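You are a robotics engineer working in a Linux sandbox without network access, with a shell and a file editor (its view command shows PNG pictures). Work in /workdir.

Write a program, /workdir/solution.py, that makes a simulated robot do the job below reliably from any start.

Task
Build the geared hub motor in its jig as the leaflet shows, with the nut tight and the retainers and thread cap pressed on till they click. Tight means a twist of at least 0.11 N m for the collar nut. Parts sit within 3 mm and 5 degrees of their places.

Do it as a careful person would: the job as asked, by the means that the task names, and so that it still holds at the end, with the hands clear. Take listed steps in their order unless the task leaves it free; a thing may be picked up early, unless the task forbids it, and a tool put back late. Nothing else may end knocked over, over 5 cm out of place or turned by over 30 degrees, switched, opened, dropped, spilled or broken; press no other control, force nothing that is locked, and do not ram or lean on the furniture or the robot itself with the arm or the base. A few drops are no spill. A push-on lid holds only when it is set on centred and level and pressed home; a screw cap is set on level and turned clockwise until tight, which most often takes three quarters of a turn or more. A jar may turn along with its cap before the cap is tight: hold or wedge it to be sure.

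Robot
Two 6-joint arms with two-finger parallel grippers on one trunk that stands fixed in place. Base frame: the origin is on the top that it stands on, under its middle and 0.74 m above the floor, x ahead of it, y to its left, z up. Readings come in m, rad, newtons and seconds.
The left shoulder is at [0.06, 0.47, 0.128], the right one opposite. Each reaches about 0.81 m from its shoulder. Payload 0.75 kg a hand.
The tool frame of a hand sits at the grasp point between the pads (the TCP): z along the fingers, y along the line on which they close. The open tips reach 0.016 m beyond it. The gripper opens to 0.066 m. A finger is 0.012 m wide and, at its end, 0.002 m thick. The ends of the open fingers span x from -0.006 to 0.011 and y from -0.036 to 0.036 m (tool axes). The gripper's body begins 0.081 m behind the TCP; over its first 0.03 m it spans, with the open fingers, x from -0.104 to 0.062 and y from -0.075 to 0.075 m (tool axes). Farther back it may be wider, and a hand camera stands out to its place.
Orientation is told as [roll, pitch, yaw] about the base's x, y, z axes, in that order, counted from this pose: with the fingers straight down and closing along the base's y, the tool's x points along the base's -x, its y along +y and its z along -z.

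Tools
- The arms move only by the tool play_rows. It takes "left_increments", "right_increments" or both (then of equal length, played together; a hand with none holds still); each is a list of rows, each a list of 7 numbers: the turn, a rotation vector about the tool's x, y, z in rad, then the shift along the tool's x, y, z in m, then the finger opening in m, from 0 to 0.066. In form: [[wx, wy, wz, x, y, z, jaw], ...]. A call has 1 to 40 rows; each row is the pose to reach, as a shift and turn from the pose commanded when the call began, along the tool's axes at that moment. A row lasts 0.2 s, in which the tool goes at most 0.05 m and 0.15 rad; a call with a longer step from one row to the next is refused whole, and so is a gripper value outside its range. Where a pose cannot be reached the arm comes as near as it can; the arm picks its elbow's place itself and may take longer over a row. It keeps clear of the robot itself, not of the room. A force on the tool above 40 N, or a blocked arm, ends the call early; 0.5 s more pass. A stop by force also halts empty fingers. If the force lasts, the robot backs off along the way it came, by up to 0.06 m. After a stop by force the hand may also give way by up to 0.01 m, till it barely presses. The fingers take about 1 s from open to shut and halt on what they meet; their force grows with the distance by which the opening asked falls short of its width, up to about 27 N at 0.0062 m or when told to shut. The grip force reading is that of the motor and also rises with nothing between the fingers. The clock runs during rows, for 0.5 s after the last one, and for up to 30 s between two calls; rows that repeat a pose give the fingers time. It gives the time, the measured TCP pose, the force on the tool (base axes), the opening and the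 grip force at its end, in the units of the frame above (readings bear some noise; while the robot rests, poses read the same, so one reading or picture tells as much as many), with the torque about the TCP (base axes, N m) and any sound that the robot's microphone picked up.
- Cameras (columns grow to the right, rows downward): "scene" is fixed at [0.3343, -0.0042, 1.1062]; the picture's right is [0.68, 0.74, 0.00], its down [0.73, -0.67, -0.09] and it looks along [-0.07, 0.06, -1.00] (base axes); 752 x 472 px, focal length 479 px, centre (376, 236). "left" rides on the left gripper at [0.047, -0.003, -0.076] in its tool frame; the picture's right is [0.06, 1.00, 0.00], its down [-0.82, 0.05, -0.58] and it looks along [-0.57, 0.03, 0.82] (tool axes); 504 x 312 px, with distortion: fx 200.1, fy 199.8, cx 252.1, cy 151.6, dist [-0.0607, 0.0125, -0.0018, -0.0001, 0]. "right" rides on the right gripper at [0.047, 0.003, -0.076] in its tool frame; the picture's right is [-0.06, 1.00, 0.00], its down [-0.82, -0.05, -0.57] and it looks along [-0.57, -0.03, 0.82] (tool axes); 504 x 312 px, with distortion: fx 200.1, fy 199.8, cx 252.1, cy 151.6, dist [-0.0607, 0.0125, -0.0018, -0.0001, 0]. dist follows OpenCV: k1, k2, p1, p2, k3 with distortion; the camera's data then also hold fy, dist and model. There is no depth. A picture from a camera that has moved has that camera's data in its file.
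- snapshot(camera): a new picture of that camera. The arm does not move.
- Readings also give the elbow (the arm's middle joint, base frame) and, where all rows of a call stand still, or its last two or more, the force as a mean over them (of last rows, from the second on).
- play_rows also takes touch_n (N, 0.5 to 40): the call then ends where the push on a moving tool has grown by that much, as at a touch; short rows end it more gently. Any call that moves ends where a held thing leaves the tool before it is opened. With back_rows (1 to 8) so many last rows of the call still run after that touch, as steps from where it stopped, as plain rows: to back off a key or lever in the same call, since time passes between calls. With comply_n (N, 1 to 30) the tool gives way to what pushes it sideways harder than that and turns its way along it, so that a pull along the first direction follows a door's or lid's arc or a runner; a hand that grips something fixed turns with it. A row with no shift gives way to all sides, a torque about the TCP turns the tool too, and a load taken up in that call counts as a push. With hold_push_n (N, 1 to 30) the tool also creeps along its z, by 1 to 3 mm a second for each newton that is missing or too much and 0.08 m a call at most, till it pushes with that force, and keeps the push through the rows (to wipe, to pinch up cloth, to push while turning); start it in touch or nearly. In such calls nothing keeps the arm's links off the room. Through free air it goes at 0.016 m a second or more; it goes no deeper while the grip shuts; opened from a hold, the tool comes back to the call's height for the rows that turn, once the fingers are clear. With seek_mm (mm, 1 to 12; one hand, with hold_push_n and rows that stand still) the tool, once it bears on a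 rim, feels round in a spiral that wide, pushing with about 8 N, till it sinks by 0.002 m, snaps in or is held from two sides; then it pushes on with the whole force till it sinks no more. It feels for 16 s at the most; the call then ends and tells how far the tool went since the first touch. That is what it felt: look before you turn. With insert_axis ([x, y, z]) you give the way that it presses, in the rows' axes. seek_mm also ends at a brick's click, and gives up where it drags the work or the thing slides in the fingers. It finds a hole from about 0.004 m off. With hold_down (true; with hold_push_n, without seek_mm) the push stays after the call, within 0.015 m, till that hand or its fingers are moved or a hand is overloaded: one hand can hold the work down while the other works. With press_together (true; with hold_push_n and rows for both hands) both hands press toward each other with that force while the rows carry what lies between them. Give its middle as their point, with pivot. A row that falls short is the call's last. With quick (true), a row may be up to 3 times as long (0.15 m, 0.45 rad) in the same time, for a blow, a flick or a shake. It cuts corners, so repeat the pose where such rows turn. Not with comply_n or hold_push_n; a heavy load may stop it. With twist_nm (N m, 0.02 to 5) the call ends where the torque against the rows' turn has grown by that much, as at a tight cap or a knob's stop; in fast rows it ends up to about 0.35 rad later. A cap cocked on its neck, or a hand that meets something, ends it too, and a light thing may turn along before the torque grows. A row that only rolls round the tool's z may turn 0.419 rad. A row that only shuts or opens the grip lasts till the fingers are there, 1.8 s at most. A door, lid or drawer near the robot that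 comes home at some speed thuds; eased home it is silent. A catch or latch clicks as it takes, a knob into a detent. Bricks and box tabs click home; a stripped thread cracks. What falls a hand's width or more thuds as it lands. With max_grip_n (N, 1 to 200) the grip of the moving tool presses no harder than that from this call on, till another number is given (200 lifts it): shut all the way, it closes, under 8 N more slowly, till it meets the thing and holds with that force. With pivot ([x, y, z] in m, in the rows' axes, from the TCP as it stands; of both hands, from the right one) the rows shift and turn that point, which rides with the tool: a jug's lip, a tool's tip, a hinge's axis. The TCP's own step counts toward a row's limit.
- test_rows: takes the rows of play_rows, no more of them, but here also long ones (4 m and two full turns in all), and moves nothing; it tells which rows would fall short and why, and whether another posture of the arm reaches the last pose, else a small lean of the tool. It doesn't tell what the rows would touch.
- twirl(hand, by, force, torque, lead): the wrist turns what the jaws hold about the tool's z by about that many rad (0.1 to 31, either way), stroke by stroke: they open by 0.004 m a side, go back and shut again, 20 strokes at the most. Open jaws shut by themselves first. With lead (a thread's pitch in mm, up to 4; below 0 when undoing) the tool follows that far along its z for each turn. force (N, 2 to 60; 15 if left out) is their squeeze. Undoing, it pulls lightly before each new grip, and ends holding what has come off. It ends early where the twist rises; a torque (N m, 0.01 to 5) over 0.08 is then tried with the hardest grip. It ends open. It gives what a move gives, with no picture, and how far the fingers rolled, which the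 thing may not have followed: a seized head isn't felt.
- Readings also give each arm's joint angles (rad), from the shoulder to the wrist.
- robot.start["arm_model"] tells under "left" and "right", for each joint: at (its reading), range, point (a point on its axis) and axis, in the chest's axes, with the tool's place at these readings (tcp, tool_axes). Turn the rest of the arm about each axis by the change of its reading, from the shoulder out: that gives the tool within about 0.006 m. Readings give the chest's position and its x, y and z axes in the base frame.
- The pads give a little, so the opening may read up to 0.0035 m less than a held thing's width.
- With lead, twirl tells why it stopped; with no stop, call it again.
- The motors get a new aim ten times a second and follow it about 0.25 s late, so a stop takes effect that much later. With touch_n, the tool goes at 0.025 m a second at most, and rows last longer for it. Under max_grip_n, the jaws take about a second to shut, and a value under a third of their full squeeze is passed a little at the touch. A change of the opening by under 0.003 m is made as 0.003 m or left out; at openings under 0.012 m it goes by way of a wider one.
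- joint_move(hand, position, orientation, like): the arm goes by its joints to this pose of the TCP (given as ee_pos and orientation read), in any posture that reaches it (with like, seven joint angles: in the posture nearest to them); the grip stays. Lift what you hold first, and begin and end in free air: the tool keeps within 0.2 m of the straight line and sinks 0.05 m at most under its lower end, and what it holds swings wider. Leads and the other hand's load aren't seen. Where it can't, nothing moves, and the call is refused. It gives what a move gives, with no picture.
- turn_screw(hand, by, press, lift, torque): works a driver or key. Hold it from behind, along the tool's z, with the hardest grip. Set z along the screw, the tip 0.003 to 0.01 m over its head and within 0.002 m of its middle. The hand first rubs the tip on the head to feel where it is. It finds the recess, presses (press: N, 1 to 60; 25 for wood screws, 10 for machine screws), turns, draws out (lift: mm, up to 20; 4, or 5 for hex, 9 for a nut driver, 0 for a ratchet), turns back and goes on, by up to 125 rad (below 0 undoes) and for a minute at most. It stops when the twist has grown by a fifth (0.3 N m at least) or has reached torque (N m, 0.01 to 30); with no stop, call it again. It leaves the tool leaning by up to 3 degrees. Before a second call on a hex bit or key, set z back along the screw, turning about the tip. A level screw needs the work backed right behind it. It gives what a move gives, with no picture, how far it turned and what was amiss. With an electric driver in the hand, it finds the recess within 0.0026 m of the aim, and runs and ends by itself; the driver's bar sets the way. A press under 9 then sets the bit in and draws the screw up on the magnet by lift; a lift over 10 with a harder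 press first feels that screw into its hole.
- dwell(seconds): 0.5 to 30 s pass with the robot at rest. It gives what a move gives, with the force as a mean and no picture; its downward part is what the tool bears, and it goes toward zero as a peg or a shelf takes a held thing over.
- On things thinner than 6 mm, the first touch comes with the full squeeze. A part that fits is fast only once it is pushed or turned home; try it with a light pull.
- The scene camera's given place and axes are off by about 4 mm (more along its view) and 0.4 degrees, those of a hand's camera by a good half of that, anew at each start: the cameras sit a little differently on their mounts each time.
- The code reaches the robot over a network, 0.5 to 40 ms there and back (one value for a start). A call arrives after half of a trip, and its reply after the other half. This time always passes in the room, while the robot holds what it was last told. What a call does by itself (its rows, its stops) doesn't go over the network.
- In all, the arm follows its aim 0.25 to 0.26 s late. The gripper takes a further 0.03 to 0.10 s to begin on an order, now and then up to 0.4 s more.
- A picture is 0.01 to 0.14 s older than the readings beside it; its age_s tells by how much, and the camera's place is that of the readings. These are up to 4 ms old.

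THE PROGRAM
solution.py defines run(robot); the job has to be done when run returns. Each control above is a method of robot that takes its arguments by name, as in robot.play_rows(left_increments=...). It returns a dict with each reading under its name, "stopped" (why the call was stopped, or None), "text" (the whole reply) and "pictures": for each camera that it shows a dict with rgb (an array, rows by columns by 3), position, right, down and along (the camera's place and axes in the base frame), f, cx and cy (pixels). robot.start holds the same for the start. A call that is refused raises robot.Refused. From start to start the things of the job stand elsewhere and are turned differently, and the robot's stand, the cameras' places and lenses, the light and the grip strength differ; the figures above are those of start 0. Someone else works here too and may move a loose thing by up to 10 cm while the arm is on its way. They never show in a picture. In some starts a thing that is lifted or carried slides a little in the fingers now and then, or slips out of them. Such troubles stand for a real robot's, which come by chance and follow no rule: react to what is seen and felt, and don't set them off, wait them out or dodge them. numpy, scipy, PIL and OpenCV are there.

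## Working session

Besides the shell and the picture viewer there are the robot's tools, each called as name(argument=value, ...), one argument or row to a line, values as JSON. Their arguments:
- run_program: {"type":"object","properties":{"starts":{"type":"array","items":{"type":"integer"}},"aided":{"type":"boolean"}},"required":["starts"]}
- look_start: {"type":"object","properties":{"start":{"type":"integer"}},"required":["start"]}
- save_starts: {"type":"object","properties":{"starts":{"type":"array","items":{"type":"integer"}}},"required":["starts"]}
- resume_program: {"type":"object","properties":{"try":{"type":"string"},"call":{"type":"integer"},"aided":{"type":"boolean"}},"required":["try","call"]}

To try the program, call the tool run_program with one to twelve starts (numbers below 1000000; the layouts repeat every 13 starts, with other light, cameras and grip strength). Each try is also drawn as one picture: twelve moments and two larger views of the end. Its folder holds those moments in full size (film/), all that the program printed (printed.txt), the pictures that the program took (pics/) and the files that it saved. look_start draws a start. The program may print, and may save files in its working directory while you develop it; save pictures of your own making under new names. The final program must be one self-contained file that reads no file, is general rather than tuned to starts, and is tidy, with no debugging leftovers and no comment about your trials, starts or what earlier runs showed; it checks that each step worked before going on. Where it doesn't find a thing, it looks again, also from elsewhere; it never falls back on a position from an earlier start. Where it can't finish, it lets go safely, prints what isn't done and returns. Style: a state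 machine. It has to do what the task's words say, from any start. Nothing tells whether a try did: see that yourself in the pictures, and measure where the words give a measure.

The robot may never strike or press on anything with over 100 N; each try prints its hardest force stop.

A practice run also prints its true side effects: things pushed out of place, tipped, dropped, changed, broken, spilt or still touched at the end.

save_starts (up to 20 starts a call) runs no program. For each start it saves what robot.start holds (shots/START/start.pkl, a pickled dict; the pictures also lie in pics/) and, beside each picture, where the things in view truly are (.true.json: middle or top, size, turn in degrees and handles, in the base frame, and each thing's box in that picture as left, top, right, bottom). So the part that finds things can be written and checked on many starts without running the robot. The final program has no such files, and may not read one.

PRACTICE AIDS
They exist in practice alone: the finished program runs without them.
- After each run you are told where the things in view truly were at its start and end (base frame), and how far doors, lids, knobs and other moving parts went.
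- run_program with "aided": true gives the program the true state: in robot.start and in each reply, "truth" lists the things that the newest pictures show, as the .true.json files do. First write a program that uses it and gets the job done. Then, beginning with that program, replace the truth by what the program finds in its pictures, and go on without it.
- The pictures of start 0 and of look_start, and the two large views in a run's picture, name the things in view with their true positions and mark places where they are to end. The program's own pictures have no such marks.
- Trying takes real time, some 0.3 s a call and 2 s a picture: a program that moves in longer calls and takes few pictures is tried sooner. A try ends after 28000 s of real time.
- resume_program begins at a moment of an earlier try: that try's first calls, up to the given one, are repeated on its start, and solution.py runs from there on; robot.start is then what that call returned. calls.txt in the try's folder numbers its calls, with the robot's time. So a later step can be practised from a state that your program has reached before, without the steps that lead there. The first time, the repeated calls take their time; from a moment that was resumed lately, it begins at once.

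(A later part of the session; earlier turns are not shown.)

```bash
cd /workdir && cat src/10_geometry* src/30_edges* src/35_shapes*
```

```text
import copy
import enum
import functools
import itertools
from dataclasses import dataclass

import cv2
import numpy as np
from scipy.spatial.transform import Rotation

MM = 1e-3
DEG = np.pi / 180
UP = np.array([0.0, 0.0, 1.0])
HANDS = ("left", "right")
JOINTS = [0, 1, 3, 4, 5, 6]
FINGERS_DOWN = np.diag([-1.0, 1.0, -1.0])


# ---------------------------------------------------------------- geometry

def turn(vector):
    """Rotation matrix of a rotation vector."""
    return cv2.Rodrigues(np.asarray(vector, float).reshape(3, 1))[0]


def turn_of(matrix):
    """Rotation vector of a rotation matrix."""
    return Rotation.from_matrix(matrix).as_rotvec()


def unit(vector):
    return vector / np.linalg.norm(vector, axis=-1, keepdims=True)


def wrap(angle, period=2 * np.pi):
    return (angle + period / 2) % period - period / 2


def angle_about(axis, a, b):
    """The turn about an axis that takes direction a towards direction b."""
    return np.arctan2(np.linalg.det([axis, a, b]), a @ b - (axis @ a) * (axis @ b))


def heading(angle):
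    return np.array([np.cos(angle), np.sin(angle), 0.0])


def at_height(point, z):
    return np.array([point[0], point[1], z])


def attitude(azimuth, lean=0.0, roll=0.0):
    """Tool axes with the camera facing azimuth; a positive lean tips the fingers that way."""
    return turn(UP * azimuth) @ turn([roll, 0, 0]) @ turn([0, -lean, 0]) @ FINGERS_DOWN


def azimuth_of(pose):
    return np.arctan2(pose.R[1, 1], pose.R[0, 1]) - np.pi / 2


def yaw_of(pose):
    return np.arctan2(pose.R[1, 0], pose.R[0, 0])


def tilt_of(pose):
    return np.arccos(np.clip(pose.R[2, 2], -1, 1))


def upright(point, yaw=0.0):
    return Pose(point, turn(UP * yaw))


def raised(pose, by):
    return pose.moved(UP * by)


class Pose:
    """A rigid frame: origin p, axes in the columns of R."""

    def __init__(self, p=(0, 0, 0), R=None):
        self.p = np.array(p, float)
        self.R = np.eye(3) if R is None else np.array(R, float)

    def __matmul__(self, other):
        return Pose(self.p + self.R @ other.p, self.R @ other.R)

    def inverse(self):
        return Pose(-self.R.T @ self.p, self.R.T)

    def apply(self, points):
        return np.asarray(points) @ self.R.T + self.p

    def local(self, points):
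        return (np.asarray(points) - self.p) @ self.R

    def moved(self, step):
        """Shifted by step[:3] and turned about its origin by step[3:], in the outer axes."""
        return Pose(self.p + step[:3], turn(step[3:6]) @ self.R if len(step) > 3 else self.R)

    def minus(self, other):
        """The step that takes the other pose to this one."""
        return np.r_[self.p - other.p, turn_of(self.R @ other.R.T)]


def slopes(function, size, step=1e-5):
    """Value and Jacobian of a vector function at zero."""
    value = function(np.zeros(size))
    return value, np.stack([(function(e * step) - value) / step for e in np.eye(size)], -1)


class View:
    """A picture with its lens and the camera's pose (axes: right, down, along)."""

    def __init__(self, picture):
        self.rgb = np.ascontiguousarray(picture["rgb"])
        self.focal = np.array([picture["f"], picture.get("fy", picture["f"])])
        self.centre = np.array([picture["cx"], picture["cy"]])
        self.dist = np.array(picture.get("dist", np.zeros(5)), float)
        left, _, right = np.linalg.svd(np.array([picture[k] for k in ("right", "down", "along")]).T)
        self.read = Pose(picture["position"], left @ right)
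        self.pose = self.read
        self.blurred = None
        self.covered = np.zeros(self.rgb.shape[:2], np.uint8)

    def smooth(self):
        if self.blurred is None:
            self.blurred = cv2.GaussianBlur(self.rgb.astype(np.float32), (0, 0), 0.6)
        return self.blurred

    def gradient(self):
        return np.dstack([cv2.Sobel(self.smooth(), -1, *order, scale=1 / 8) for order in ((1, 0), (0, 1))])

    def bend(self, x, y):
        k1, k2, p1, p2, k3 = self.dist.tolist()
        r2 = np.minimum(x * x + y * y, 3.0)
        gain = 1 + r2 * (k1 + r2 * (k2 + r2 * k3))
        return (x * gain + 2 * p1 * x * y + p2 * (r2 + 2 * x * x),
                y * gain + p1 * (r2 + 2 * y * y) + 2 * p2 * x * y)

    def pixels(self, points):
        local = self.pose.local(points)
        depth = np.maximum(local[..., 2], 1e-4)
        return np.stack(self.bend(local[..., 0] / depth, local[..., 1] / depth), -1) * self.focal + self.centre

    def rays(self, pixels):
        """Directions of pixels in the camera's own axes, with unit depth."""
        seen = (np.asarray(pixels, float) - self.centre) / self.focal
        flat = seen.copy()
        for _ in range(10):
            flat += seen - np.stack(self.bend(flat[..., 0], flat[..., 1]), -1)
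        return np.concatenate([flat, np.ones_like(flat[..., :1])], -1)

    def on_level(self, pixels, z):
        rays = self.rays(pixels) @ self.pose.R.T
        return self.pose.p + rays * ((z - self.pose.p[2]) / rays[..., 2:])

    def sees(self, points, margin=3):
        """Which of the points lie in the picture and clear of the fingers."""
        pixels = np.rint(self.pixels(points)).astype(int)
        inside = np.clip(pixels, margin, np.array(self.covered.shape[::-1]) - 1 - margin)
        return (pixels == inside).all(-1) & (self.covered[inside[..., 1], inside[..., 0]] == 0)


def sample(image, pixels, mode=cv2.INTER_LINEAR):
    """Image values at an array of pixel positions."""
    grid = np.asarray(pixels, np.float32)
    flat = grid.reshape(-1, grid.shape[-2], 2)
    return cv2.remap(image, flat, None, mode).reshape(grid.shape[:-1] + image.shape[2:])


def level_grid(low, high, pitch, z):
    xs, ys = np.arange(low[0], high[0], pitch), np.arange(low[1], high[1], pitch)
    return np.stack(np.broadcast_arrays(xs[:, None], ys[None], z), -1)


# ---------------------------------------------------------------- fitting outlines to pictures

EDGE_STEP = 0.25
EDGE_NOISE = 0.35


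class Outline:
    """Points on a body's edges, their tangents, and the change of colour towards the tangent's right."""

    def __init__(self, points, tangents, contrasts):
        self.points = np.asarray(points, float)
        self.tangents = np.broadcast_to(tangents, self.points.shape)
        self.contrasts = np.broadcast_to(contrasts, self.points.shape)

    def only(self, keep):
        return Outline(self.points[keep], self.tangents[keep], self.contrasts[keep])

    @staticmethod
    def join(outlines):
        return Outline(*(np.vstack([getattr(o, name) for o in outlines])
                         for name in ("points", "tangents", "contrasts")))

    def project(self, view, pose):
        """Pixels and unit normals in a view."""
        pixels = view.pixels(pose.apply(self.points))
        along = unit(view.pixels(pose.apply(self.points + 1e-5 * self.tangents)) - pixels + 1e-12)
        return pixels, np.c_[-along[:, 1], along[:, 0]]


def segment(start, end, count, contrast):
    start, end = np.asarray(start, float), np.asarray(end, float)
    return Outline(np.linspace(start, end, count), unit(end - start), contrast)


def expected_part(change, contrasts):
    """How much of a change of colour is the expected one; no contrast means that any will do."""
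    return np.where(contrasts.any(-1), (change * contrasts).sum(-1), np.linalg.norm(change, axis=-1) / 3 ** 0.5)


def edge_strengths(view, pixels, normals, contrasts, reach):
    """Offsets along the normals and the strength of the expected edge at each."""
    offsets = np.arange(-reach - 0.75, reach + 0.76, EDGE_STEP)
    lines = pixels[:, None] + offsets[:, None] * normals[:, None]
    aside = 0.8 * np.c_[normals[:, 1], -normals[:, 0]][:, None]
    colours = sum(sample(view.smooth(), lines + k * aside, cv2.INTER_CUBIC) for k in (-1, 0, 1)) / 3
    return offsets[2:-2], expected_part(colours[:, 4:] - colours[:, :-4], contrasts[:, None])


def find_edges(view, pixels, normals, contrasts, reach):
    """The best edge near each pixel and a weight for it."""
    offsets, strength = edge_strengths(view, pixels, normals, contrasts, reach)
    middle = strength[:, 1:-1]
    peaks = (middle >= strength[:, :-2]) & (middle > strength[:, 2:])
    merit = peaks * np.maximum(middle, 0) * np.exp(-0.7 * (offsets[1:-1] / reach) ** 2)
    rows, best = np.arange(len(pixels)), merit.argmax(1) + 1
    before, peak, after = (strength[rows, best + k] for k in (-1, 0, 1))
    shift = offsets[best] + EDGE_STEP * np.clip(0.5 * (before - after) / (before - 2 * peak + after - 1e-9), -1, 1)
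    weight = (merit.max(1) > 0) * np.clip((peak - 3) / 9, 0, 1)
    return pixels + shift[:, None] * normals, weight


class Fit:
    """A body's pose fitted to edges. The columns of freedom are its likely steps away from the guess."""

    def __init__(self, views, outline_of, guess, freedom, reaches=(3, 2, 1.5, 1.5), start=0.0):
        amounts = np.zeros(freedom.shape[1]) + start
        self.support, self.count = 0.0, 0
        for reach in reaches:
            pose = guess.moved(freedom @ amounts)
            seen = []
            for view in views:
                outline = outline_of(view, pose)
                if len(outline.points):
                    pixels, normals = outline.project(view, pose)
                    seen.append((view, outline.points, normals,
                                 *find_edges(view, pixels, normals, outline.contrasts, reach)))
            if not seen:
                break
            weight = np.concatenate([entry[4] for entry in seen])

            def misses(step):
                trial = guess.moved(freedom @ (amounts + step))
                return np.concatenate([((view.pixels(trial.apply(points)) - found) * normals).sum(1)
                                       for view, points, normals, found, _ in seen])

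            miss, J = slopes(misses, len(amounts), 1e-3)
            step = np.zeros(len(amounts))
            for scale in np.geomspace(reach, 0.3 * reach, 5):
                trust = weight / (1 + ((miss + J @ step) / scale) ** 2) ** 2 / EDGE_NOISE ** 2 / 4
                normal = J.T @ (J * trust[:, None]) + np.eye(len(amounts))
                step = -np.linalg.solve(normal, J.T @ (trust * miss) + amounts)
            amounts = amounts + step
            self.count = len(miss)
            self.support = np.mean(weight * (np.abs(miss + J @ step) < 0.6))
        self.pose = guess.moved(freedom @ amounts)
        self.merit = self.support - 0.006 * amounts @ amounts


def edge_merits(views, outline_of, guess, steps):
    """For each step away from the guess, how well the outline then lies on edges."""
    turns = Rotation.from_rotvec(steps[:, 3:]).as_matrix() @ guess.R
    merits = [np.zeros((len(steps), 1))]
    for view in views:
        outline = outline_of(view, guess)
        outline = outline.only(slice(None, None, len(outline.points) // 120 + 1))
        if len(outline.points):
            pixels, ahead = (view.pixels(points @ turns.transpose(0, 2, 1) + (guess.p + steps[:, None, :3]))
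                             for points in (outline.points, outline.points + 1e-4 * outline.tangents))
            along, slope = unit(ahead - pixels + 1e-12), sample(view.gradient(), pixels)
            change = slope[..., 3:] * along[..., :1] - slope[..., :3] * along[..., 1:]
            merits.append(np.tanh(expected_part(change, outline.contrasts) / 10))
    return np.hstack(merits).mean(1)


def best_fit(views, outline_of, guesses, freedom, tries=600):
    """The best of the fits that begin at the most promising ones of many poses round the guesses."""
    amounts = np.random.default_rng(0).normal(0, 1.2, (tries, freedom.shape[1])) * (np.arange(tries) > 0)[:, None]
    merits = np.array([edge_merits(views, outline_of, guess, amounts @ freedom.T) for guess in guesses])
    merits -= 0.006 * (amounts ** 2).sum(1)
    fits = []
    for _ in range(4):
        n, best = np.unravel_index(merits.argmax(), merits.shape)
        fits.append(Fit(views, outline_of, guesses[n], freedom, (2.5, 1.5, 1.5), amounts[best]))
        merits[n, np.linalg.norm(amounts - amounts[best], axis=1) < 0.5] = -np.inf
    return max(fits, key=lambda fit: fit.merit)


def freedom(shift, twist=(0, 0, 0), axes=np.eye(3), lever=(0, 0, 0)):
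    """Likely shifts along and turns about the given axes, as steps of a pose that lies a lever off the pivot."""
    steps = np.kron(np.eye(2), axes) * np.r_[shift, twist]
    steps[:3] += np.cross(steps[3:].T, lever).T
    return steps[:, steps.any(0)]


FINGER_EDGES = np.array([[[14.22, 12.04, -8], [9.89, 3.34, 13]],
                         [[7, 0, 15.9], [1.5, 0, 15.7]],
                         [[-1.34, 0.23, 13], [-13.44, 3.57, -20]]]) * MM


FINGER_BLOCKS = np.array([[[9.3, 0, 16], [9.3, 2.2, 16], [0, 0, 16], [0, 2.2, 16],
                           [20, 5, -40], [20, 24, -40], [-22, 5, -42], [-22, 24, -42]],
                          [[24, 6, -37], [24, 25, -37], [27, 7, -50], [27, 26, -50],
                           [18, 7, -68], [18, 27, -68], [-24, 6, -56], [-24, 26, -56]]]) * MM


def cover_fingers(view, hand, width):
    """Mark the pixels that the fingers hide."""
    for block in FINGER_BLOCKS:
        for side in (-1, 1):
            corners = (block + [0, width / 2, 0]) * [1, side, 1]
            points = np.linspace(corners[:, None], corners, 8).reshape(-1, 3)
            pixels = np.clip(view.pixels(hand.apply(points)), -900, 1400)
            cv2.fillConvexPoly(view.covered, cv2.convexHull(np.int32(np.rint(pixels))), 1)
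    view.covered = cv2.dilate(view.covered, np.ones((5, 5), np.uint8))


def finger_outline(width):
    edges = []
    for side in (-1, 1):
        for ends, count in zip(FINGER_EDGES, (20, 8, 24)):
            start, end = ((ends + [0, width / 2, 0]) * [1, side, 1])[::side]
            edges.append(segment(start, end, count, [0, 1, 0]))
    return Outline.join(edges)


def find_fingers(views, mount, width):
    """The hand's pose in its camera's axes, from the open fingers' outline in the mean of some views."""
    mean = copy.copy(views[0])
    mean.rgb, mean.blurred = np.mean([view.rgb for view in views], 0), None
    mean.pose = Pose(CAMERA_ON_HAND + [0, mount.p[1], 0], mount.R)
    outline = finger_outline(width)
    fit = Fit([mean], lambda view, pose: outline, Pose(), freedom([3 * MM] * 3, [0.3 * DEG] * 3), (14, 7, 3, 1.5, 1.5))
    return mean.pose.inverse() @ fit.pose, fit.support


# ---------------------------------------------------------------- the parts' shapes (mm, from the middle of the underside)

ANY = np.zeros(3)
LIGHT = np.array([1, 1, 1]) / 3
PALE = np.array([0.6, 0, 0.4])
RED = np.array([0.7, -0.5, -0.2])
YELLOW = np.array([0.6, 0.1, -0.7])
BLUE = np.array([-0.2, -0.5, 0.7])


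def circle(radius, z, inside, centre=(0, 0)):
    """A level circle; inside is the colour that grows across it towards its middle."""
    angles = np.linspace(0, 2 * np.pi, 8 if radius < 2 else 24 if radius < 8.1 else 48 if radius < 25 else 90, endpoint=False)
    out = np.c_[np.cos(angles), np.sin(angles), 0 * angles]
    return Outline((radius * out + [*centre, z]) * MM, np.cross(UP, out), -inside)


def polygon(sides, across, z, inside):
    """A level regular polygon with one flat facing y."""
    corners = [heading((2 * n - 1) * np.pi / sides + np.pi / 2) * across / 2 / np.cos(np.pi / sides) + UP * z
               for n in range(sides + 1)]
    return Outline.join([segment((0.85 * a + 0.15 * b) * MM, (0.15 * a + 0.85 * b) * MM, 7 + int(across / 10), -inside)
                         for a, b in zip(corners, corners[1:])])


class Shape:
    """Tubes (bore, radius, bottom, top) that make up a body, its edges, and flanks that show as a silhouette."""

    def __init__(self, tubes, edges, flanks=()):
        self.tubes = np.array(tubes, float) * MM
        self.edges, self.flanks = Outline.join(edges), flanks
        self.radius, self.height = self.tubes[:, 1].max(), self.tubes[:, 3].max()

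    def hides(self, points, eye):
        """Which of the points lie behind the body; all in the body's own axes."""
        bore, radius, bottom, top = (self.tubes + np.array([1, -1, 1, -1]) * 0.2 * MM).T[..., None]
        way = unit(eye - points) + 1e-9
        first, last = np.maximum(np.sort([(z - points[:, 2]) / way[:, 2] for z in (bottom, top)], 0), 0.7 * MM)
        nearest = np.clip(-(points * way)[:, :2].sum(1) / (way[:, :2] ** 2).sum(1), first, last)
        r = np.linalg.norm(points[:, :2] + np.array([nearest, first, last])[..., None] * way[:, :2], axis=-1)
        return ((last > first) & (r[0] < radius) & (r.max(0) > bore)).any(0)

    def outline(self, view, pose):
        eye = pose.local(view.pose.p)
        pieces = [self.edges]
        for radius, bottom, top, inside, *centre in self.flanks:
            middle = np.array([*(centre or (0, 0)), 0]) * MM
            gap = (eye - middle)[:2]
            if np.linalg.norm(gap) > 2 * radius * MM:
                for side in (-1, 1):
                    foot = middle + radius * MM * heading(
                        np.arctan2(gap[1], gap[0]) + side * np.arccos(radius * MM / np.linalg.norm(gap)))
                    ends = [foot + UP * bottom * MM, foot + UP * top * MM][::side]
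                    pieces.append(segment(*ends, int(np.clip((top - bottom) / 1.5, 4, 30)), -inside))
        outline = Outline.join(pieces)
        outline = outline.only(view.sees(pose.apply(outline.points)))
        return outline.only(~self.hides(outline.points, eye))


PIN_CIRCLE, PIN_TOP = 30.0, 29.0
PINS = [PIN_CIRCLE * heading(n * 120 * DEG)[:2] for n in range(3)]

SHAPES = {
    "jig": Shape([(48, 65.4, 32, 40), (57.4, 65.4, 40, 44), (0, 13.5, 8, 38)],
                 [circle(48, 39.9, -YELLOW), circle(48, 32, -YELLOW), circle(65.4, 43.6, YELLOW), circle(65.4, 32.2, YELLOW),
                  polygon(4, 27.8, 38.3, LIGHT), polygon(4, 14.7, 38.3, -LIGHT), polygon(4, 151, 7, -LIGHT)]),
    "drive cover": Shape([(9, 57, 0, 5), (9, 50.8, 5, 9.8), (16.1, 20.5, 9.8, 18)],
                         [circle(57, 4.5, PALE), circle(50.8, 9.6, ANY), circle(9, 9.8, -PALE), circle(20.5, 17.7, ANY)]),
    "bearing": Shape([(6.2, 16, 0, 10)],
                     [circle(9.2, 10, -RED), circle(12.8, 10, RED), circle(15.7, 9.8, PALE)]),
    "axle": Shape([(0, 6, 0, 186), (0, 8.5, 48, 51)],
                  [circle(8.4, 50.7, -LIGHT), circle(8.4, 48.3, -LIGHT), circle(4.4, 186, ANY)],
                  [(5.9, 30, 45, ANY), (5.9, 55, 105, ANY), (5.9, 107, 157, ANY), (5.9, 160, 183, ANY)]),
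    "carrier": Shape([(6.1, 42, 0, 10), (6.1, 8, 10, 38)],
                     [circle(41.9, 9.4, ANY), circle(18.8, 10, -LIGHT), circle(20.2, 10, LIGHT), circle(6.1, 38, -LIGHT)]
                     + [circle(3.7, PIN_TOP - 1, LIGHT, pin) for pin in PINS],
                     [(3.8, 13, 26, ANY, *pin) for pin in PINS]),
    "gear": Shape([(4, 17, 0, 12)],
                  [circle(7.2, 12, LIGHT), circle(9.4, 12, -LIGHT), circle(4.3, 11.7, -LIGHT), circle(16.6, 12, PALE)]),
    "retainer": Shape([(0, 7, 0, 9)],
                      [circle(6.9, 8.5, RED), circle(6.9, 0.4, RED)], [(7, 1, 8, RED)]),
    "bell": Shape([(8.8, 45, 22, 26.5), (38.7, 45, 26.5, 51)],
                  [circle(44.8, 50.6, YELLOW), circle(8.8, 26.5, -YELLOW), circle(38.7, 26.5, YELLOW), circle(44.8, 22.3, YELLOW)]),
    "stator": Shape([(6.1, 37.5, 2, 20), (6.1, 13, 0, 38)],
                    [circle(12.3, 38, LIGHT), circle(6.5, 37.8, -LIGHT), circle(37.4, 20, -LIGHT), circle(37.4, 2, -LIGHT)]),
    "shell": Shape([(52, 57, 0, 91), (57, 67, 79, 82), (57, 67, 9, 12), (48.5, 52, 27, 42)],
                   [circle(66.85, 81, -LIGHT), circle(66.85, 10, -LIGHT), circle(56.8, 90.8, LIGHT), circle(52.2, 91, -LIGHT),
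                    circle(51.5, 1.5, LIGHT), circle(48.4, 26.5, -LIGHT)]
                   + [circle(1.3, 82, LIGHT, 62 * heading(n * 20 * DEG)[:2]) for n in range(18)], [(57, 16, 74, -LIGHT)]),
    "top cover": Shape([(13.7, 57, 0, 6), (16, 21, 6, 16)],
                       [circle(56.8, 5.7, BLUE), circle(20.8, 15.8, ANY), circle(13.7, 5.8, -BLUE)]),
    "seal": Shape([(6, 18, 0, 9)],
                  [circle(17.9, 8.6, -LIGHT), circle(17.9, 0.3, -LIGHT), circle(6.2, 8.6, ANY)], [(18, 1, 8, -LIGHT)]),
    "spacer": Shape([(6.2, 10, 0, 14)],
                    [circle(9.8, 13.8, YELLOW), circle(6.5, 13.6, -YELLOW)], [(10, 1, 12, YELLOW)]),
    "washer": Shape([(6.9, 15, 0, 4)],
                    [circle(14.8, 3.8, ANY), circle(7, 3.9, -LIGHT)]),
    "nut": Shape([(5.5, 12, 0, 2.5), (5.5, 10.5, 2.5, 13.5)],
                 [polygon(6, 20.6, 13.5, PALE), polygon(6, 10.8, 13.5, -PALE)]),
    "cap": Shape([(0, 9, 0, 14)],
                 [circle(8.9, 13.4, YELLOW), circle(8.9, 0.4, YELLOW)], [(9, 1, 13, YELLOW)]),
}
```

```bash
cd /workdir && grep -n -A45 "^PRESS 7" runs/044_start0/log.txt | cut -c1-170 | head -120
```

```text
371:PRESS 7 retainer call 333 t 0 real 749
372-      334 tip [ -3.8  -0.7 112.7] F [-0.4  3.5  0.7] T 0.00 w 0.0 
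373-    look left #335 n130 jump [-0.   -0.11 -0.01] left [-0.02 -0.05 -0.  ]
374-      336 tip [ -3.6  -1.9 104.1] F [ 0.5 -0.4  1.4] T -0.01 w 0.0 
375-      337 tip [-4.1 -1.3 99.5] F [ 0.2 -0.4  1.5] T -0.03 w 0.0 
376-      338 tip [-3.8 -1.2 97.8] F [ 0.5 -1.3  5. ] T -0.05 w 0.0 
377-      339 tip [-3.6  0.1 96.5] F [0.2 0.6 7.9] T 0.07 w 0.0 
378-      340 tip [-3.6 -0.  95.6] F [ 1.3  0.6 11.7] T 0.03 w 0.0 
379-      341 tip [-3.3 -0.1 95.4] F [ 1.8 -2.  18. ] T -0.03 w 0.0 
380-      342 tip [-3.4 -0.1 95.4] F [ 1.5  0.8 21.7] T 0.01 w 0.0 
381-      343 tip [-3.6 -0.1 95.3] F [ 0.1  1.6 25.9] T -0.02 w 0.0 
382-      344 tip [-3.6  0.  95.2] F [ 1.1  1.2 31.1] T 0.01 w 0.0 
383-      345 tip [-3.3 -0.2 95.7] F [ 2.  -1.6  4.5] T -0.06 w 0.0 
384-      346 tip [ -4.3  -2.2 111.6] F [-0.2 -0.8 -2.6] T 0.02 w 0.0 
385-CHECK 7 retainer call 346 t 614 real 800
386-    look left #348 n65 jump [-0.09 -0.05 -0.02] left [-0.07 -0.03 -0.02]
387-    look left #350 n61 jump [-0.09  0.07 -0.14] left [-0.02  0.04 -0.07]
388-    fit axle s0.67 n279 at [167.9  39.5  12. ] d [-0.1 -0.1  0. ] [0.5 0.7 0. ] tilt 0.9 ERR [ 0.5  0.4 -0. ] tilt 1
389-    fit carrier s0.42 n1005 at [168.4  39.1  63. ] d [-0.1 -0.7  0. ] [-0.  -0.  -3.4] tilt 1.6 ERR [0.7 0.1 0. ] tilt 1
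390-    fit retainer s0.80 n89 at [198.2  45.6  84.3] d [ 0.9 -0.9 -0.2] [-0.2 -0.1  0. ] tilt 1.1 ERR [-71.1 -78.5  83.8] tilt 0
391:PRESS 7 retainer call 350 t 0 real 807
392-      351 tip [ -2.3  44.  109.8] F [-2.8  2.5 -0.6] T 0.03 w 0.0 
393-      352 tip [ -2.8  -3.2 111. ] F [-0.8  4.3 -0.5] T 0.07 w 0.0 
394-    look left #353 n55 jump [ 0.07 -0.14  0.15] left [ 0.06 -0.09  0.1 ]
395-      354 tip [ -1.8  -3.7 102.5] F [ 0.3 -0.1  2.4] T -0.05 w 0.0 
396-      355 tip [-1.5 -3.9 98.8] F [-0.6 -0.2  1.2] T -0.08 w 0.0 
397-      356 tip [-3.5 -2.9 98.5] F [-0.1 -0.2 -0.9] T 0.03 w 0.0 
398-      357 tip [-2.3 -4.2 98.8] F [ 1.  -0.4 -0.5] T -0.07 w 0.0 
399-      358 tip [-2.2 -3.9 99.4] F [ 0.1 -0.9 -0.7] T 0.03 w 0.0 
400-      359 tip [-1.3 -4.1 97.3] F [0.7 0.7 3.4] T -0.07 w 0.0 
401-      360 tip [-1.1 -4.1 96.9] F [ 0.8 -1.9  9.1] T -0.02 w 0.0 
402-      361 tip [-1.1 -4.  96.7] F [ 2.3 -3.5 14.6] T -0.05 w 0.0 ['snap']
403-      362 tip [-0.9 -4.  97. ] F [0.1 1.5 4.1] T -0.03 w 0.0 
404-      363 tip [ -1.2  -4.2 111.3] F [ 0.  -1.2 -2.1] T 0.05 w 0.0 
405-CHECK 7 retainer call 363 t 638 real 834
406-    look left #365 n82 jump [ 0.   -0.1   0.02] left [ 0.01 -0.06  0.01]
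407-    look left #367 n57 jump [-0.03 -0.21 -0.12] left [ 0.03 -0.12 -0.07]
408-    fit axle s0.70 n272 at [167.8  39.4  12. ] d [-0.2 -0.   0. ] [-0.2  0.1  0. ] tilt 1.0 ERR [ 0.6 -0.2 -0. ] tilt 1
409-    fit carrier s0.43 n1013 at [168.5  39.3  63. ] d [0.1 0.1 0. ] [0.  0.  0.6] tilt 1.4 ERR [-0.2 -0.6  0. ] tilt 1
410-    fit retainer s0.72 n89 at [198.   45.9  84.7] d [ 1.9 -4.3  0.2] [0.1 0.1 0. ] tilt 0.7 ERR [-71.2 -78.1  84.2] tilt 0
411-CHOOSE 8 retainer call 367 t 0 real 842
412-  plan left m4.2 at [347.  21.   0.] lean 20 twist -3 -> 16
413-REACH 8 retainer call 367 t 0 real 843
414-    look left #369 n63 jump [-0.05  0.01 -0.04] left [-0.03  0.   -0.02]
415-    fit retainer s0.76 n45 at [346.8  21.6   0. ] d [-0.   0.5  0. ] [0. 0. 0.] tilt 0.0 ERR [  77.5 -102.4   -0.5] tilt 0
416-GRASP 8 retainer call 370 t 0 real 850
417-      371 tip [ 2.1  1.1 17.7] F [-2.   3.5  0.3] T -0.04 w 28.1 
418-      372 tip [ 1.5  1.6 17.4] F [-0.8  0.  -0.8] T 0.00 w 28.1 
419-      373 tip [ 1.7 -0.  17.6] F [ 0.7 -1.5  0. ] T 0.00 w 28.1 
420-      374 tip [ 0.5  0.8 17.3] F [-1.2 -0.1 -0.2] T -0.02 w 28.1 
421-      375 tip [ 0.2 -1.1  5. ] F [ 1.  -1.2  0.9] T -0.02 w 28.1 
422-      376 tip [-0.8  1.4  3.7] F [-1.7  2.4 -1. ] T -0.01 w 28.1 
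423-      377 tip [-1.4  0.2  4. ] F [-1.5  2.  -0.5] T -0.03 w 28.1 
424-      378 tip [-0.4  0.6  4.3] F [-1.7  2.3 -0.5] T 0.01 w 28.1 
425-      379 tip [1.6 0.9 4.8] F [-1.3  2.1 -0.6] T 0.01 w 13.0 
426-    look left #380 n0 jump [0. 0. 0.] left [0. 0. 0.]
427-    fit retainer s0.66 n20 at [348.   22.1   0. ] d [1.3 0.5 0. ] [0. 0. 0.] tilt 0.0 ERR [  78.8 -101.9   -0.5] tilt 0
428-      381 part [-20.1 204.2  38.1] tilt 1.1 F [ 0.4 -1.4 -2.5] T 0.01 w 13.0 
429-CARRY 8 retainer call 381 t 662 real 860
430-    look left #382 n65 jump [-0.39 -0.12 -0.07] left [-0.24 -0.09 -0.04]
431-    fit retainer s0.70 n20 at [348.4  21.3  37.6] d [-0.   0.  -0.1] [1.3 0.8 0. ] tilt 1.8 ERR [  79.2 -102.8   37.1] tilt 0
432-    fit retainer s0.70 n20 at [349.   20.2  36.5] d [ 0.6 -1.  -1.3] [1.4 0.8 0. ] tilt 1.9 ERR [  79.8 -103.9   36. ] tilt 0
433-ALIGN 8 retainer call 384 t 670 real 871
434-    look left #385 n31 jump [ 0.13 -0.03  0.05] left [ 0.1  -0.02  0.04]
435-    fit retainer s0.60 n20 at [149.5  61.1 102.2] d [-0.   0.  -0.1] [1.  0.5 0. ] tilt 2.7 ERR [-119.7  -63.1  101.7] tilt 0
436-    fit retainer s0.70 n20 at [149.9  60.3 101.4] d [ 0.4 -0.7 -0.8] [1.  0.5 0. ] tilt 2.7 ERR [-119.3  -63.9  100.9] tilt 0
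```

```bash
cd /workdir && sed -n 345,371p runs/044_start0/log.txt | cut -c1-170; echo ...; sed -n 436,475p runs/044_start0/log.txt | cut -c1-170; ls runs/044_start0 | head -30; grep -n -i "snap\|pop" runs/044_start0/calls.txt | cut -c1-200
```

```text
    fit retainer s0.71 n20 at [227.5 176.9  36. ] d [-1.3 -1.3 -1.7] [-0.1  0.1  0. ] tilt 0.6 ERR [-41.7  52.9  35.5] tilt 0
ALIGN 7 retainer call 315 t 576 real 719
    look left #316 n139 jump [-0.1  -0.11  0.29] left [-0.03 -0.02  0.11]
    fit retainer s0.60 n20 at [195.7  48.5 103.2] d [ 0.1  0.  -0. ] [ 1.1 -1.6 -0. ] tilt 2.7 ERR [-73.7 -75.7 102.7] tilt 0
    fit retainer s0.69 n20 at [194.8  47.8 102. ] d [-0.9 -0.6 -1.2] [ 1.2 -1.9 -0. ] tilt 3.0 ERR [-74.7 -76.3 101.5] tilt 0
      317 part [ 0.6 -0.8 96.7] tilt 0.1 F [ 0.2 -0.1  1.6] T -0.04 w 13.0 
      318 part [-0.8  0.8 95.8] tilt 0.6 F [-1.3  2.  -0.7] T 0.05 w 13.0 
      319 part [-0.7  0.1 96.2] tilt 0.3 F [-1.2  2.3 -1.3] T 0.05 w 13.0 
      320 part [-0.3 -1.  96.6] tilt 0.2 F [-0.5  1.1 -1.5] T -0.02 w 13.0 
      321 part [-0.3 -0.7 96.5] tilt 0.3 F [ 0.   1.7 -1.3] T 0.01 w 13.0 
      322 part [-0.3 -0.7 96.5] tilt 0.3 F [-0.8  2.6 -0.9] T 0.02 w 13.0 
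      323 part [ 0.3  1.  96.3] tilt 0.5 F [-0.5  0.   0.3] T -0.03 w 13.0 
INSERT 7 retainer call 323 t 582 real 727
      324 part [ 0.5  1.2 91.3] tilt 0.5 F [ 0.  -0.8  2.2] T -0.05 w 13.0 
      325 part [ 0.5  1.2 87.3] tilt 0.4 F [ 1.  -0.1  2.7] T 0.01 w 13.0 
      326 part [ 0.6  1.8 86.8] tilt 0.6 F [-0.7  0.8  4.3] T -0.03 w 13.0 
RELEASE 7 retainer call 326 t 585 real 736
      327 part [ 1.1  2.  86.9] tilt 0.9 F [ 0.5 -0.9  1.4] T -0.03 w 13.0 
      328 tip [-0.4 -1.8 90.3] F [ 0.9 -1.4 -0.4] T 0.05 w 28.1 
      329 tip [ -2.4   0.6 106.3] F [ 0.5 -0.1 -3.4] T 0.03 w 28.1 
CHECK 7 retainer call 329 t 588 real 742
    look left #331 n57 jump [ 0.    0.04 -0.16] left [-0.01  0.   -0.08]
    look left #333 n48 jump [ 0.34 -0.03 -0.05] left [ 0.08 -0.04 -0.02]
    fit axle s0.70 n273 at [168.   39.6  12. ] d [0.1 0.5 0. ] [0.3 0.2 0. ] tilt 0.2 ERR [ 0.5  0.3 -0. ] tilt 0
    fit carrier s0.49 n1037 at [168.   40.3  63. ] d [-0.3 -0.   0. ] [-0.  -0.  -3.2] tilt 1.1 ERR [0.1 0.5 0. ] tilt 0
    fit retainer s0.66 n89 at [197.1  48.2  86.1] d [ 0.4  0.1 -0.7] [-0.4 -0.1  0. ] tilt 0.8 ERR [-72.2 -75.9  85.6] tilt 0
PRESS 7 retainer call 333 t 0 real 749
...
    fit retainer s0.70 n20 at [149.9  60.3 101.4] d [ 0.4 -0.7 -0.8] [1.  0.5 0. ] tilt 2.7 ERR [-119.3  -63.9  100.9] tilt 0
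      386 part [-0.4  1.2 99. ] tilt 0.5 F [-0.5 -4.5 -0.1] T 0.00 w 13.0 
      387 part [-0.7 -0.2 95.1] tilt 0.0 F [ 0.2  3.2 -0.2] T 0.03 w 13.0 
      388 part [ 0.4 -0.2 95.7] tilt 0.2 F [ 0.1  0.  -0.4] T 0.06 w 13.0 
INSERT 8 retainer call 388 t 673 real 876
      389 part [ 1.  -0.2 91.3] tilt 0.1 F [-0.4  1.   4.1] T -0.02 w 13.0 
      390 part [ 2.4 -0.2 89.3] tilt 0.4 F [-0.9  1.1  6.3] T 0.03 w 13.0 
      391 part [ 3.  -0.  87.9] tilt 0.5 F [-1.7  1.9  9.1] T 0.02 w 13.0 
RELEASE 8 retainer call 391 t 676 real 885
      392 part [ 3.2  0.  88. ] tilt 0.6 F [1.2 0.9 0.4] T 0.00 w 13.0 
      393 tip [-0.8 -0.  92.2] F [ 0.3  1.4 -0.5] T -0.03 w 27.9 
      394 tip [ -0.9   2.  110.5] F [-0.4 -0.6 -3.1] T -0.06 w 27.9 
CHECK 8 retainer call 394 t 679 real 892
    look left #396 n52 jump [-0.1  -0.14  0.04] left [-0.05 -0.09  0.04]
    look left #398 n70 jump [-0.02  0.01 -0.04] left [-0.02  0.01 -0.04]
    fit axle s0.73 n272 at [168.1  39.4  12. ] d [ 0.3 -0.   0. ] [ 0.  -0.7 -0. ] tilt 0.2 ERR [ 0.6 -0.3 -0. ] tilt 0
    fit carrier s0.47 n961 at [168.4  39.1  63. ] d [ 0.3 -0.2  0. ] [0.  0.  4.1] tilt 1.4 ERR [0.5 0.1 0. ] tilt 0
    fit retainer s0.36 n89 at [147.7  57.6  85.9] d [ 1.4 -1.3  1.4] [ 0.3 -0.   0. ] tilt 1.7 ERR [-121.6  -66.5   85.4] tilt 0
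PRESS 8 retainer call 398 t 0 real 899
      399 tip [  0.4  -5.2 113.6] F [ 1.1 -5.   0.1] T -0.01 w 0.0 
    look left #400 n10 jump [ 0.01 -0.02 -0.02] left [ 0.01 -0.02 -0.02]
      401 tip [  0.4  -3.9 102.6] F [-0.2 -0.5  1.1] T 0.04 w 0.0 
      402 tip [ 1.7 -5.7 99.4] F [-0.9 -1.4  4.6] T 0.05 w 0.0 
      403 tip [ 5.7 -2.7 97.2] F [ 2.6 -3.7  6. ] T -0.02 w 0.0 
      404 tip [ 1.4  1.9 87.9] F [1.  0.6 2.5] T 0.02 w 0.0 
      405 tip [ 0.2 -3.6 87.3] F [-0.5  4.4 10.8] T -0.02 w 0.0 
      406 tip [-0.1 -3.9 87.1] F [-1.   4.6 16.3] T 0.04 w 0.0 
      407 tip [-0.  -4.  86.9] F [-1.   5.1 21.2] T 0.03 w 0.0 
      408 tip [-0.1 -3.9 86.8] F [ 0.1  5.1 24.8] T 0.03 w 0.0 
      409 tip [-0.3 -3.5 86.5] F [-1.9  5.4 31.2] T 0.04 w 0.0 
      410 tip [ 0.3 -3.6 87.2] F [-0.1  1.6  3.4] T 0.00 w 0.0 
      411 tip [  0.7  -3.8 112.3] F [ 0.2 -0.4 -1.6] T -0.01 w 0.0 
CHECK 8 retainer call 411 t 701 real 955
    look left #413 n51 jump [ 0.03  0.01 -0.03] left [ 0.04  0.02 -0.02]
    look left #415 n58 jump [ 0.02 -0.05 -0.  ] left [ 0.01 -0.05  0.  ]
    fit axle s0.72 n271 at [168.   39.5  12. ] d [-0.   0.1  0. ] [-0.3 -0.8 -0. ] tilt 0.6 ERR [ 0.3  0.3 -0. ] tilt 1
    fit carrier s0.14 n1064 at [167.7  40.1  63. ] d [0.1 0.6 0. ] [0.  0.  1.3] tilt 1.5 ERR [-0.4  0.2  0. ] tilt 1
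    fit retainer s0.00 n89 at [147.1  61.3  84.5] d [-0. -0. -0.] [ 0. -0. -0.] tilt 1.1 ERR [-122.3  -62.8   84. ] tilt 0
SEARCH 8 retainer call 415 t 0 real 964
    look left #417 n68 jump [ 0.01 -0.04 -0.02] left [ 0.01 -0.03 -0.01]
calls.txt
ck00.pkl
ck01.pkl
ck02.pkl
ck03.pkl
ck04.pkl
ck05.pkl
ck06.pkl
ck07.pkl
ck08.pkl
film
film.png
fits.pkl
log.txt
pics
printed.txt
solution.py
3:3 6.4 s snapshot
5:5 11.2 s snapshot
7:7 16.8 s snapshot
9:9 19.1 s snapshot
11:11 21.7 s snapshot
13:13 26.9 s snapshot
15:15 30.1 s snapshot
18:18 38.0 s snapshot
20:20 42.9 s snapshot
22:22 48.5 s snapshot
24:24 50.8 s snapshot
26:26 53.4 s snapshot
28:28 58.6 s snapshot
30:30 61.8 s snapshot
33:33 100.2 s snapshot
35:35 103.3 s snapshot
37:37 107.1 s snapshot
39:39 111.2 s snapshot
41:41 116.4 s snapshot
43:43 119.2 s snapshot
46:46 130.8 s snapshot
48:48 135.0 s snapshot
51:51 144.2 s snapshot
53:53 147.3 s snapshot
55:55 151.1 s snapshot
57:57 155.2 s snapshot
59:59 160.4 s snapshot
61:61 163.3 s snapshot
64:64 174.9 s snapshot
66:66 179.1 s snapshot
68:68 213.5 s snapshot
74:74 218.4 s snapshot
76:76 220.3 s snapshot
79:79 225.9 s snapshot
89:89 236.3 s snapshot
91:91 240.9 s snapshot
93:93 245.8 s snapshot
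101:101 251.7 s snapshot
103:103 253.6 s snapshot
106:106 258.5 s snapshot
117:117 270.1 s snapshot
119:119 274.8 s snapshot
121:121 278.3 s snapshot
132:132 290.3 s snapshot
134:134 295.0 s snapshot
136:136 299.2 s snapshot
145:145 306.5 s snapshot
147:147 308.6 s snapshot
150:150 315.3 s snapshot
167:167 332.8 s snapshot
169:169 337.4 s snapshot
171:171 345.5 s snapshot
176:176 349.4 s snapshot
178:178 351.2 s snapshot
181:181 362.6 s snapshot
206:206 392.6 s snapshot
208:208 397.4 s snapshot
210:210 402.8 s snapshot
216:216 407.2 s snapshot
218:218 409.1 s snapshot
222:222 420.6 s snapshot
234:234 440.0 s snapshot
236:236 444.8 s snapshot
239:239 455.8 s snapshot
246:246 461.1 s snapshot
248:248 463.0 s snapshot
252:252 477.9 s snapshot
267:267 492.6 s snapshot
269:269 497.1 s snapshot
272:272 509.5 s snapshot
282:282 516.6 s snapshot
284:284 518.4 s snapshot
288:288 533.5 s snapshot
301:301 546.3 s snapshot
303:303 550.8 s snapshot
306:306 565.7 s snapshot
311:311 569.5 s snapshot
313:313 571.4 s snapshot
316:316 576.2 s snapshot
331:331 590.4 s snapshot
333:333 594.9 s snapshot
335:335 602.3 s snapshot
348:348 616.6 s snapshot
350:350 621.0 s snapshot
353:353 628.1 s snapshot
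365:365 640.2 s snapshot
367:367 644.7 s snapshot
369:369 651.5 s snapshot
380:380 660.0 s snapshot
382:382 661.8 s snapshot
385:385 670.4 s snapshot
396:396 680.9 s snapshot
398:398 685.4 s snapshot
400:400 689.0 s snapshot
413:413 703.6 s snapshot
415:415 708.0 s snapshot
417:417 710.6 s snapshot
419:419 713.5 s snapshot
421:421 716.5 s snapshot
423:423 722.6 s snapshot
425:425 727.6 s snapshot
427:427 733.7 s snapshot
429:429 736.5 s snapshot
431:431 739.4 s snapshot
433:433 745.1 s snapshot
435:435 748.7 s snapshot
438:438 757.7 s snapshot
440:440 762.7 s snapshot
442:442 768.8 s snapshot
444:444 771.5 s snapshot
446:446 774.5 s snapshot
448:448 780.1 s snapshot
450:450 783.6 s snapshot
453:453 798.7 s snapshot
455:455 802.0 s snapshot
457:457 806.0 s snapshot
459:459 810.2 s snapshot
461:461 815.6 s snapshot
463:463 818.6 s snapshot
466:466 830.3 s snapshot
468:468 834.4 s snapshot
471:471 843.7 s snapshot
473:473 847.0 s snapshot
475:475 851.0 s snapshot
477:477 855.2 s snapshot
479:479 860.7 s snapshot
481:481 863.7 s snapshot
484:484 875.4 s snapshot
486:486 879.5 s snapshot
489:489 884.0 s snapshot
491:491 888.9 s snapshot
493:493 895.0 s snapshot
495:495 897.7 s snapshot
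497:497 900.8 s snapshot
499:499 906.3 s snapshot
501:501 909.9 s snapshot
504:504 919.3 s snapshot
506:506 924.2 s snapshot
508:508 930.2 s snapshot
510:510 932.9 s snapshot
512:512 935.9 s snapshot
514:514 941.6 s snapshot
516:516 945.1 s snapshot
519:519 960.4 s snapshot
521:521 963.9 s snapshot
523:523 968.1 s snapshot
525:525 972.4 s snapshot
527:527 977.7 s snapshot
529:529 980.7 s snapshot
532:532 992.5 s snapshot
534:534 996.7 s snapshot
537:537 1005.8 s snapshot
539:539 1009.0 s snapshot
541:541 1013.2 s snapshot
543:543 1017.3 s snapshot
545:545 1022.7 s snapshot
547:547 1025.6 s snapshot
550:550 1037.3 s snapshot
552:552 1041.4 s snapshot
555:555 1046.1 s snapshot
557:557 1050.9 s snapshot
559:559 1056.9 s snapshot
561:561 1059.6 s snapshot
563:563 1062.7 s snapshot
565:565 1068.3 s snapshot
567:567 1071.9 s snapshot
570:570 1081.3 s snapshot
572:572 1086.2 s snapshot
574:574 1092.2 s snapshot
576:576 1094.6 s snapshot
578:578 1097.6 s snapshot
580:580 1103.3 s snapshot
582:582 1106.9 s snapshot
585:585 1122.2 s snapshot
587:587 1125.6 s snapshot
589:589 1129.6 s snapshot
591:591 1133.8 s snapshot
593:593 1139.4 s snapshot
595:595 1142.3 s snapshot
598:598 1154.1 s snapshot
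600:600 1158.2 s snapshot
603:603 1167.3 s snapshot
605:605 1170.8 s snapshot
607:607 1174.7 s snapshot
609:609 1178.9 s snapshot
611:611 1184.3 s snapshot
613:613 1187.2 s snapshot
616:616 1198.9 s snapshot
618:618 1203.0 s snapshot
621:621 1207.7 s snapshot
623:623 1212.5 s snapshot
625:625 1218.6 s snapshot
627:627 1221.1 s snapshot
629:629 1224.2 s snapshot
631:631 1229.8 s snapshot
633:633 1233.4 s snapshot
636:636 1243.0 s snapshot
638:638 1247.9 s snapshot
640:640 1253.8 s snapshot
642:642 1256.4 s snapshot
644:644 1259.4 s snapshot
646:646 1264.9 s snapshot
648:648 1268.5 s snapshot
```

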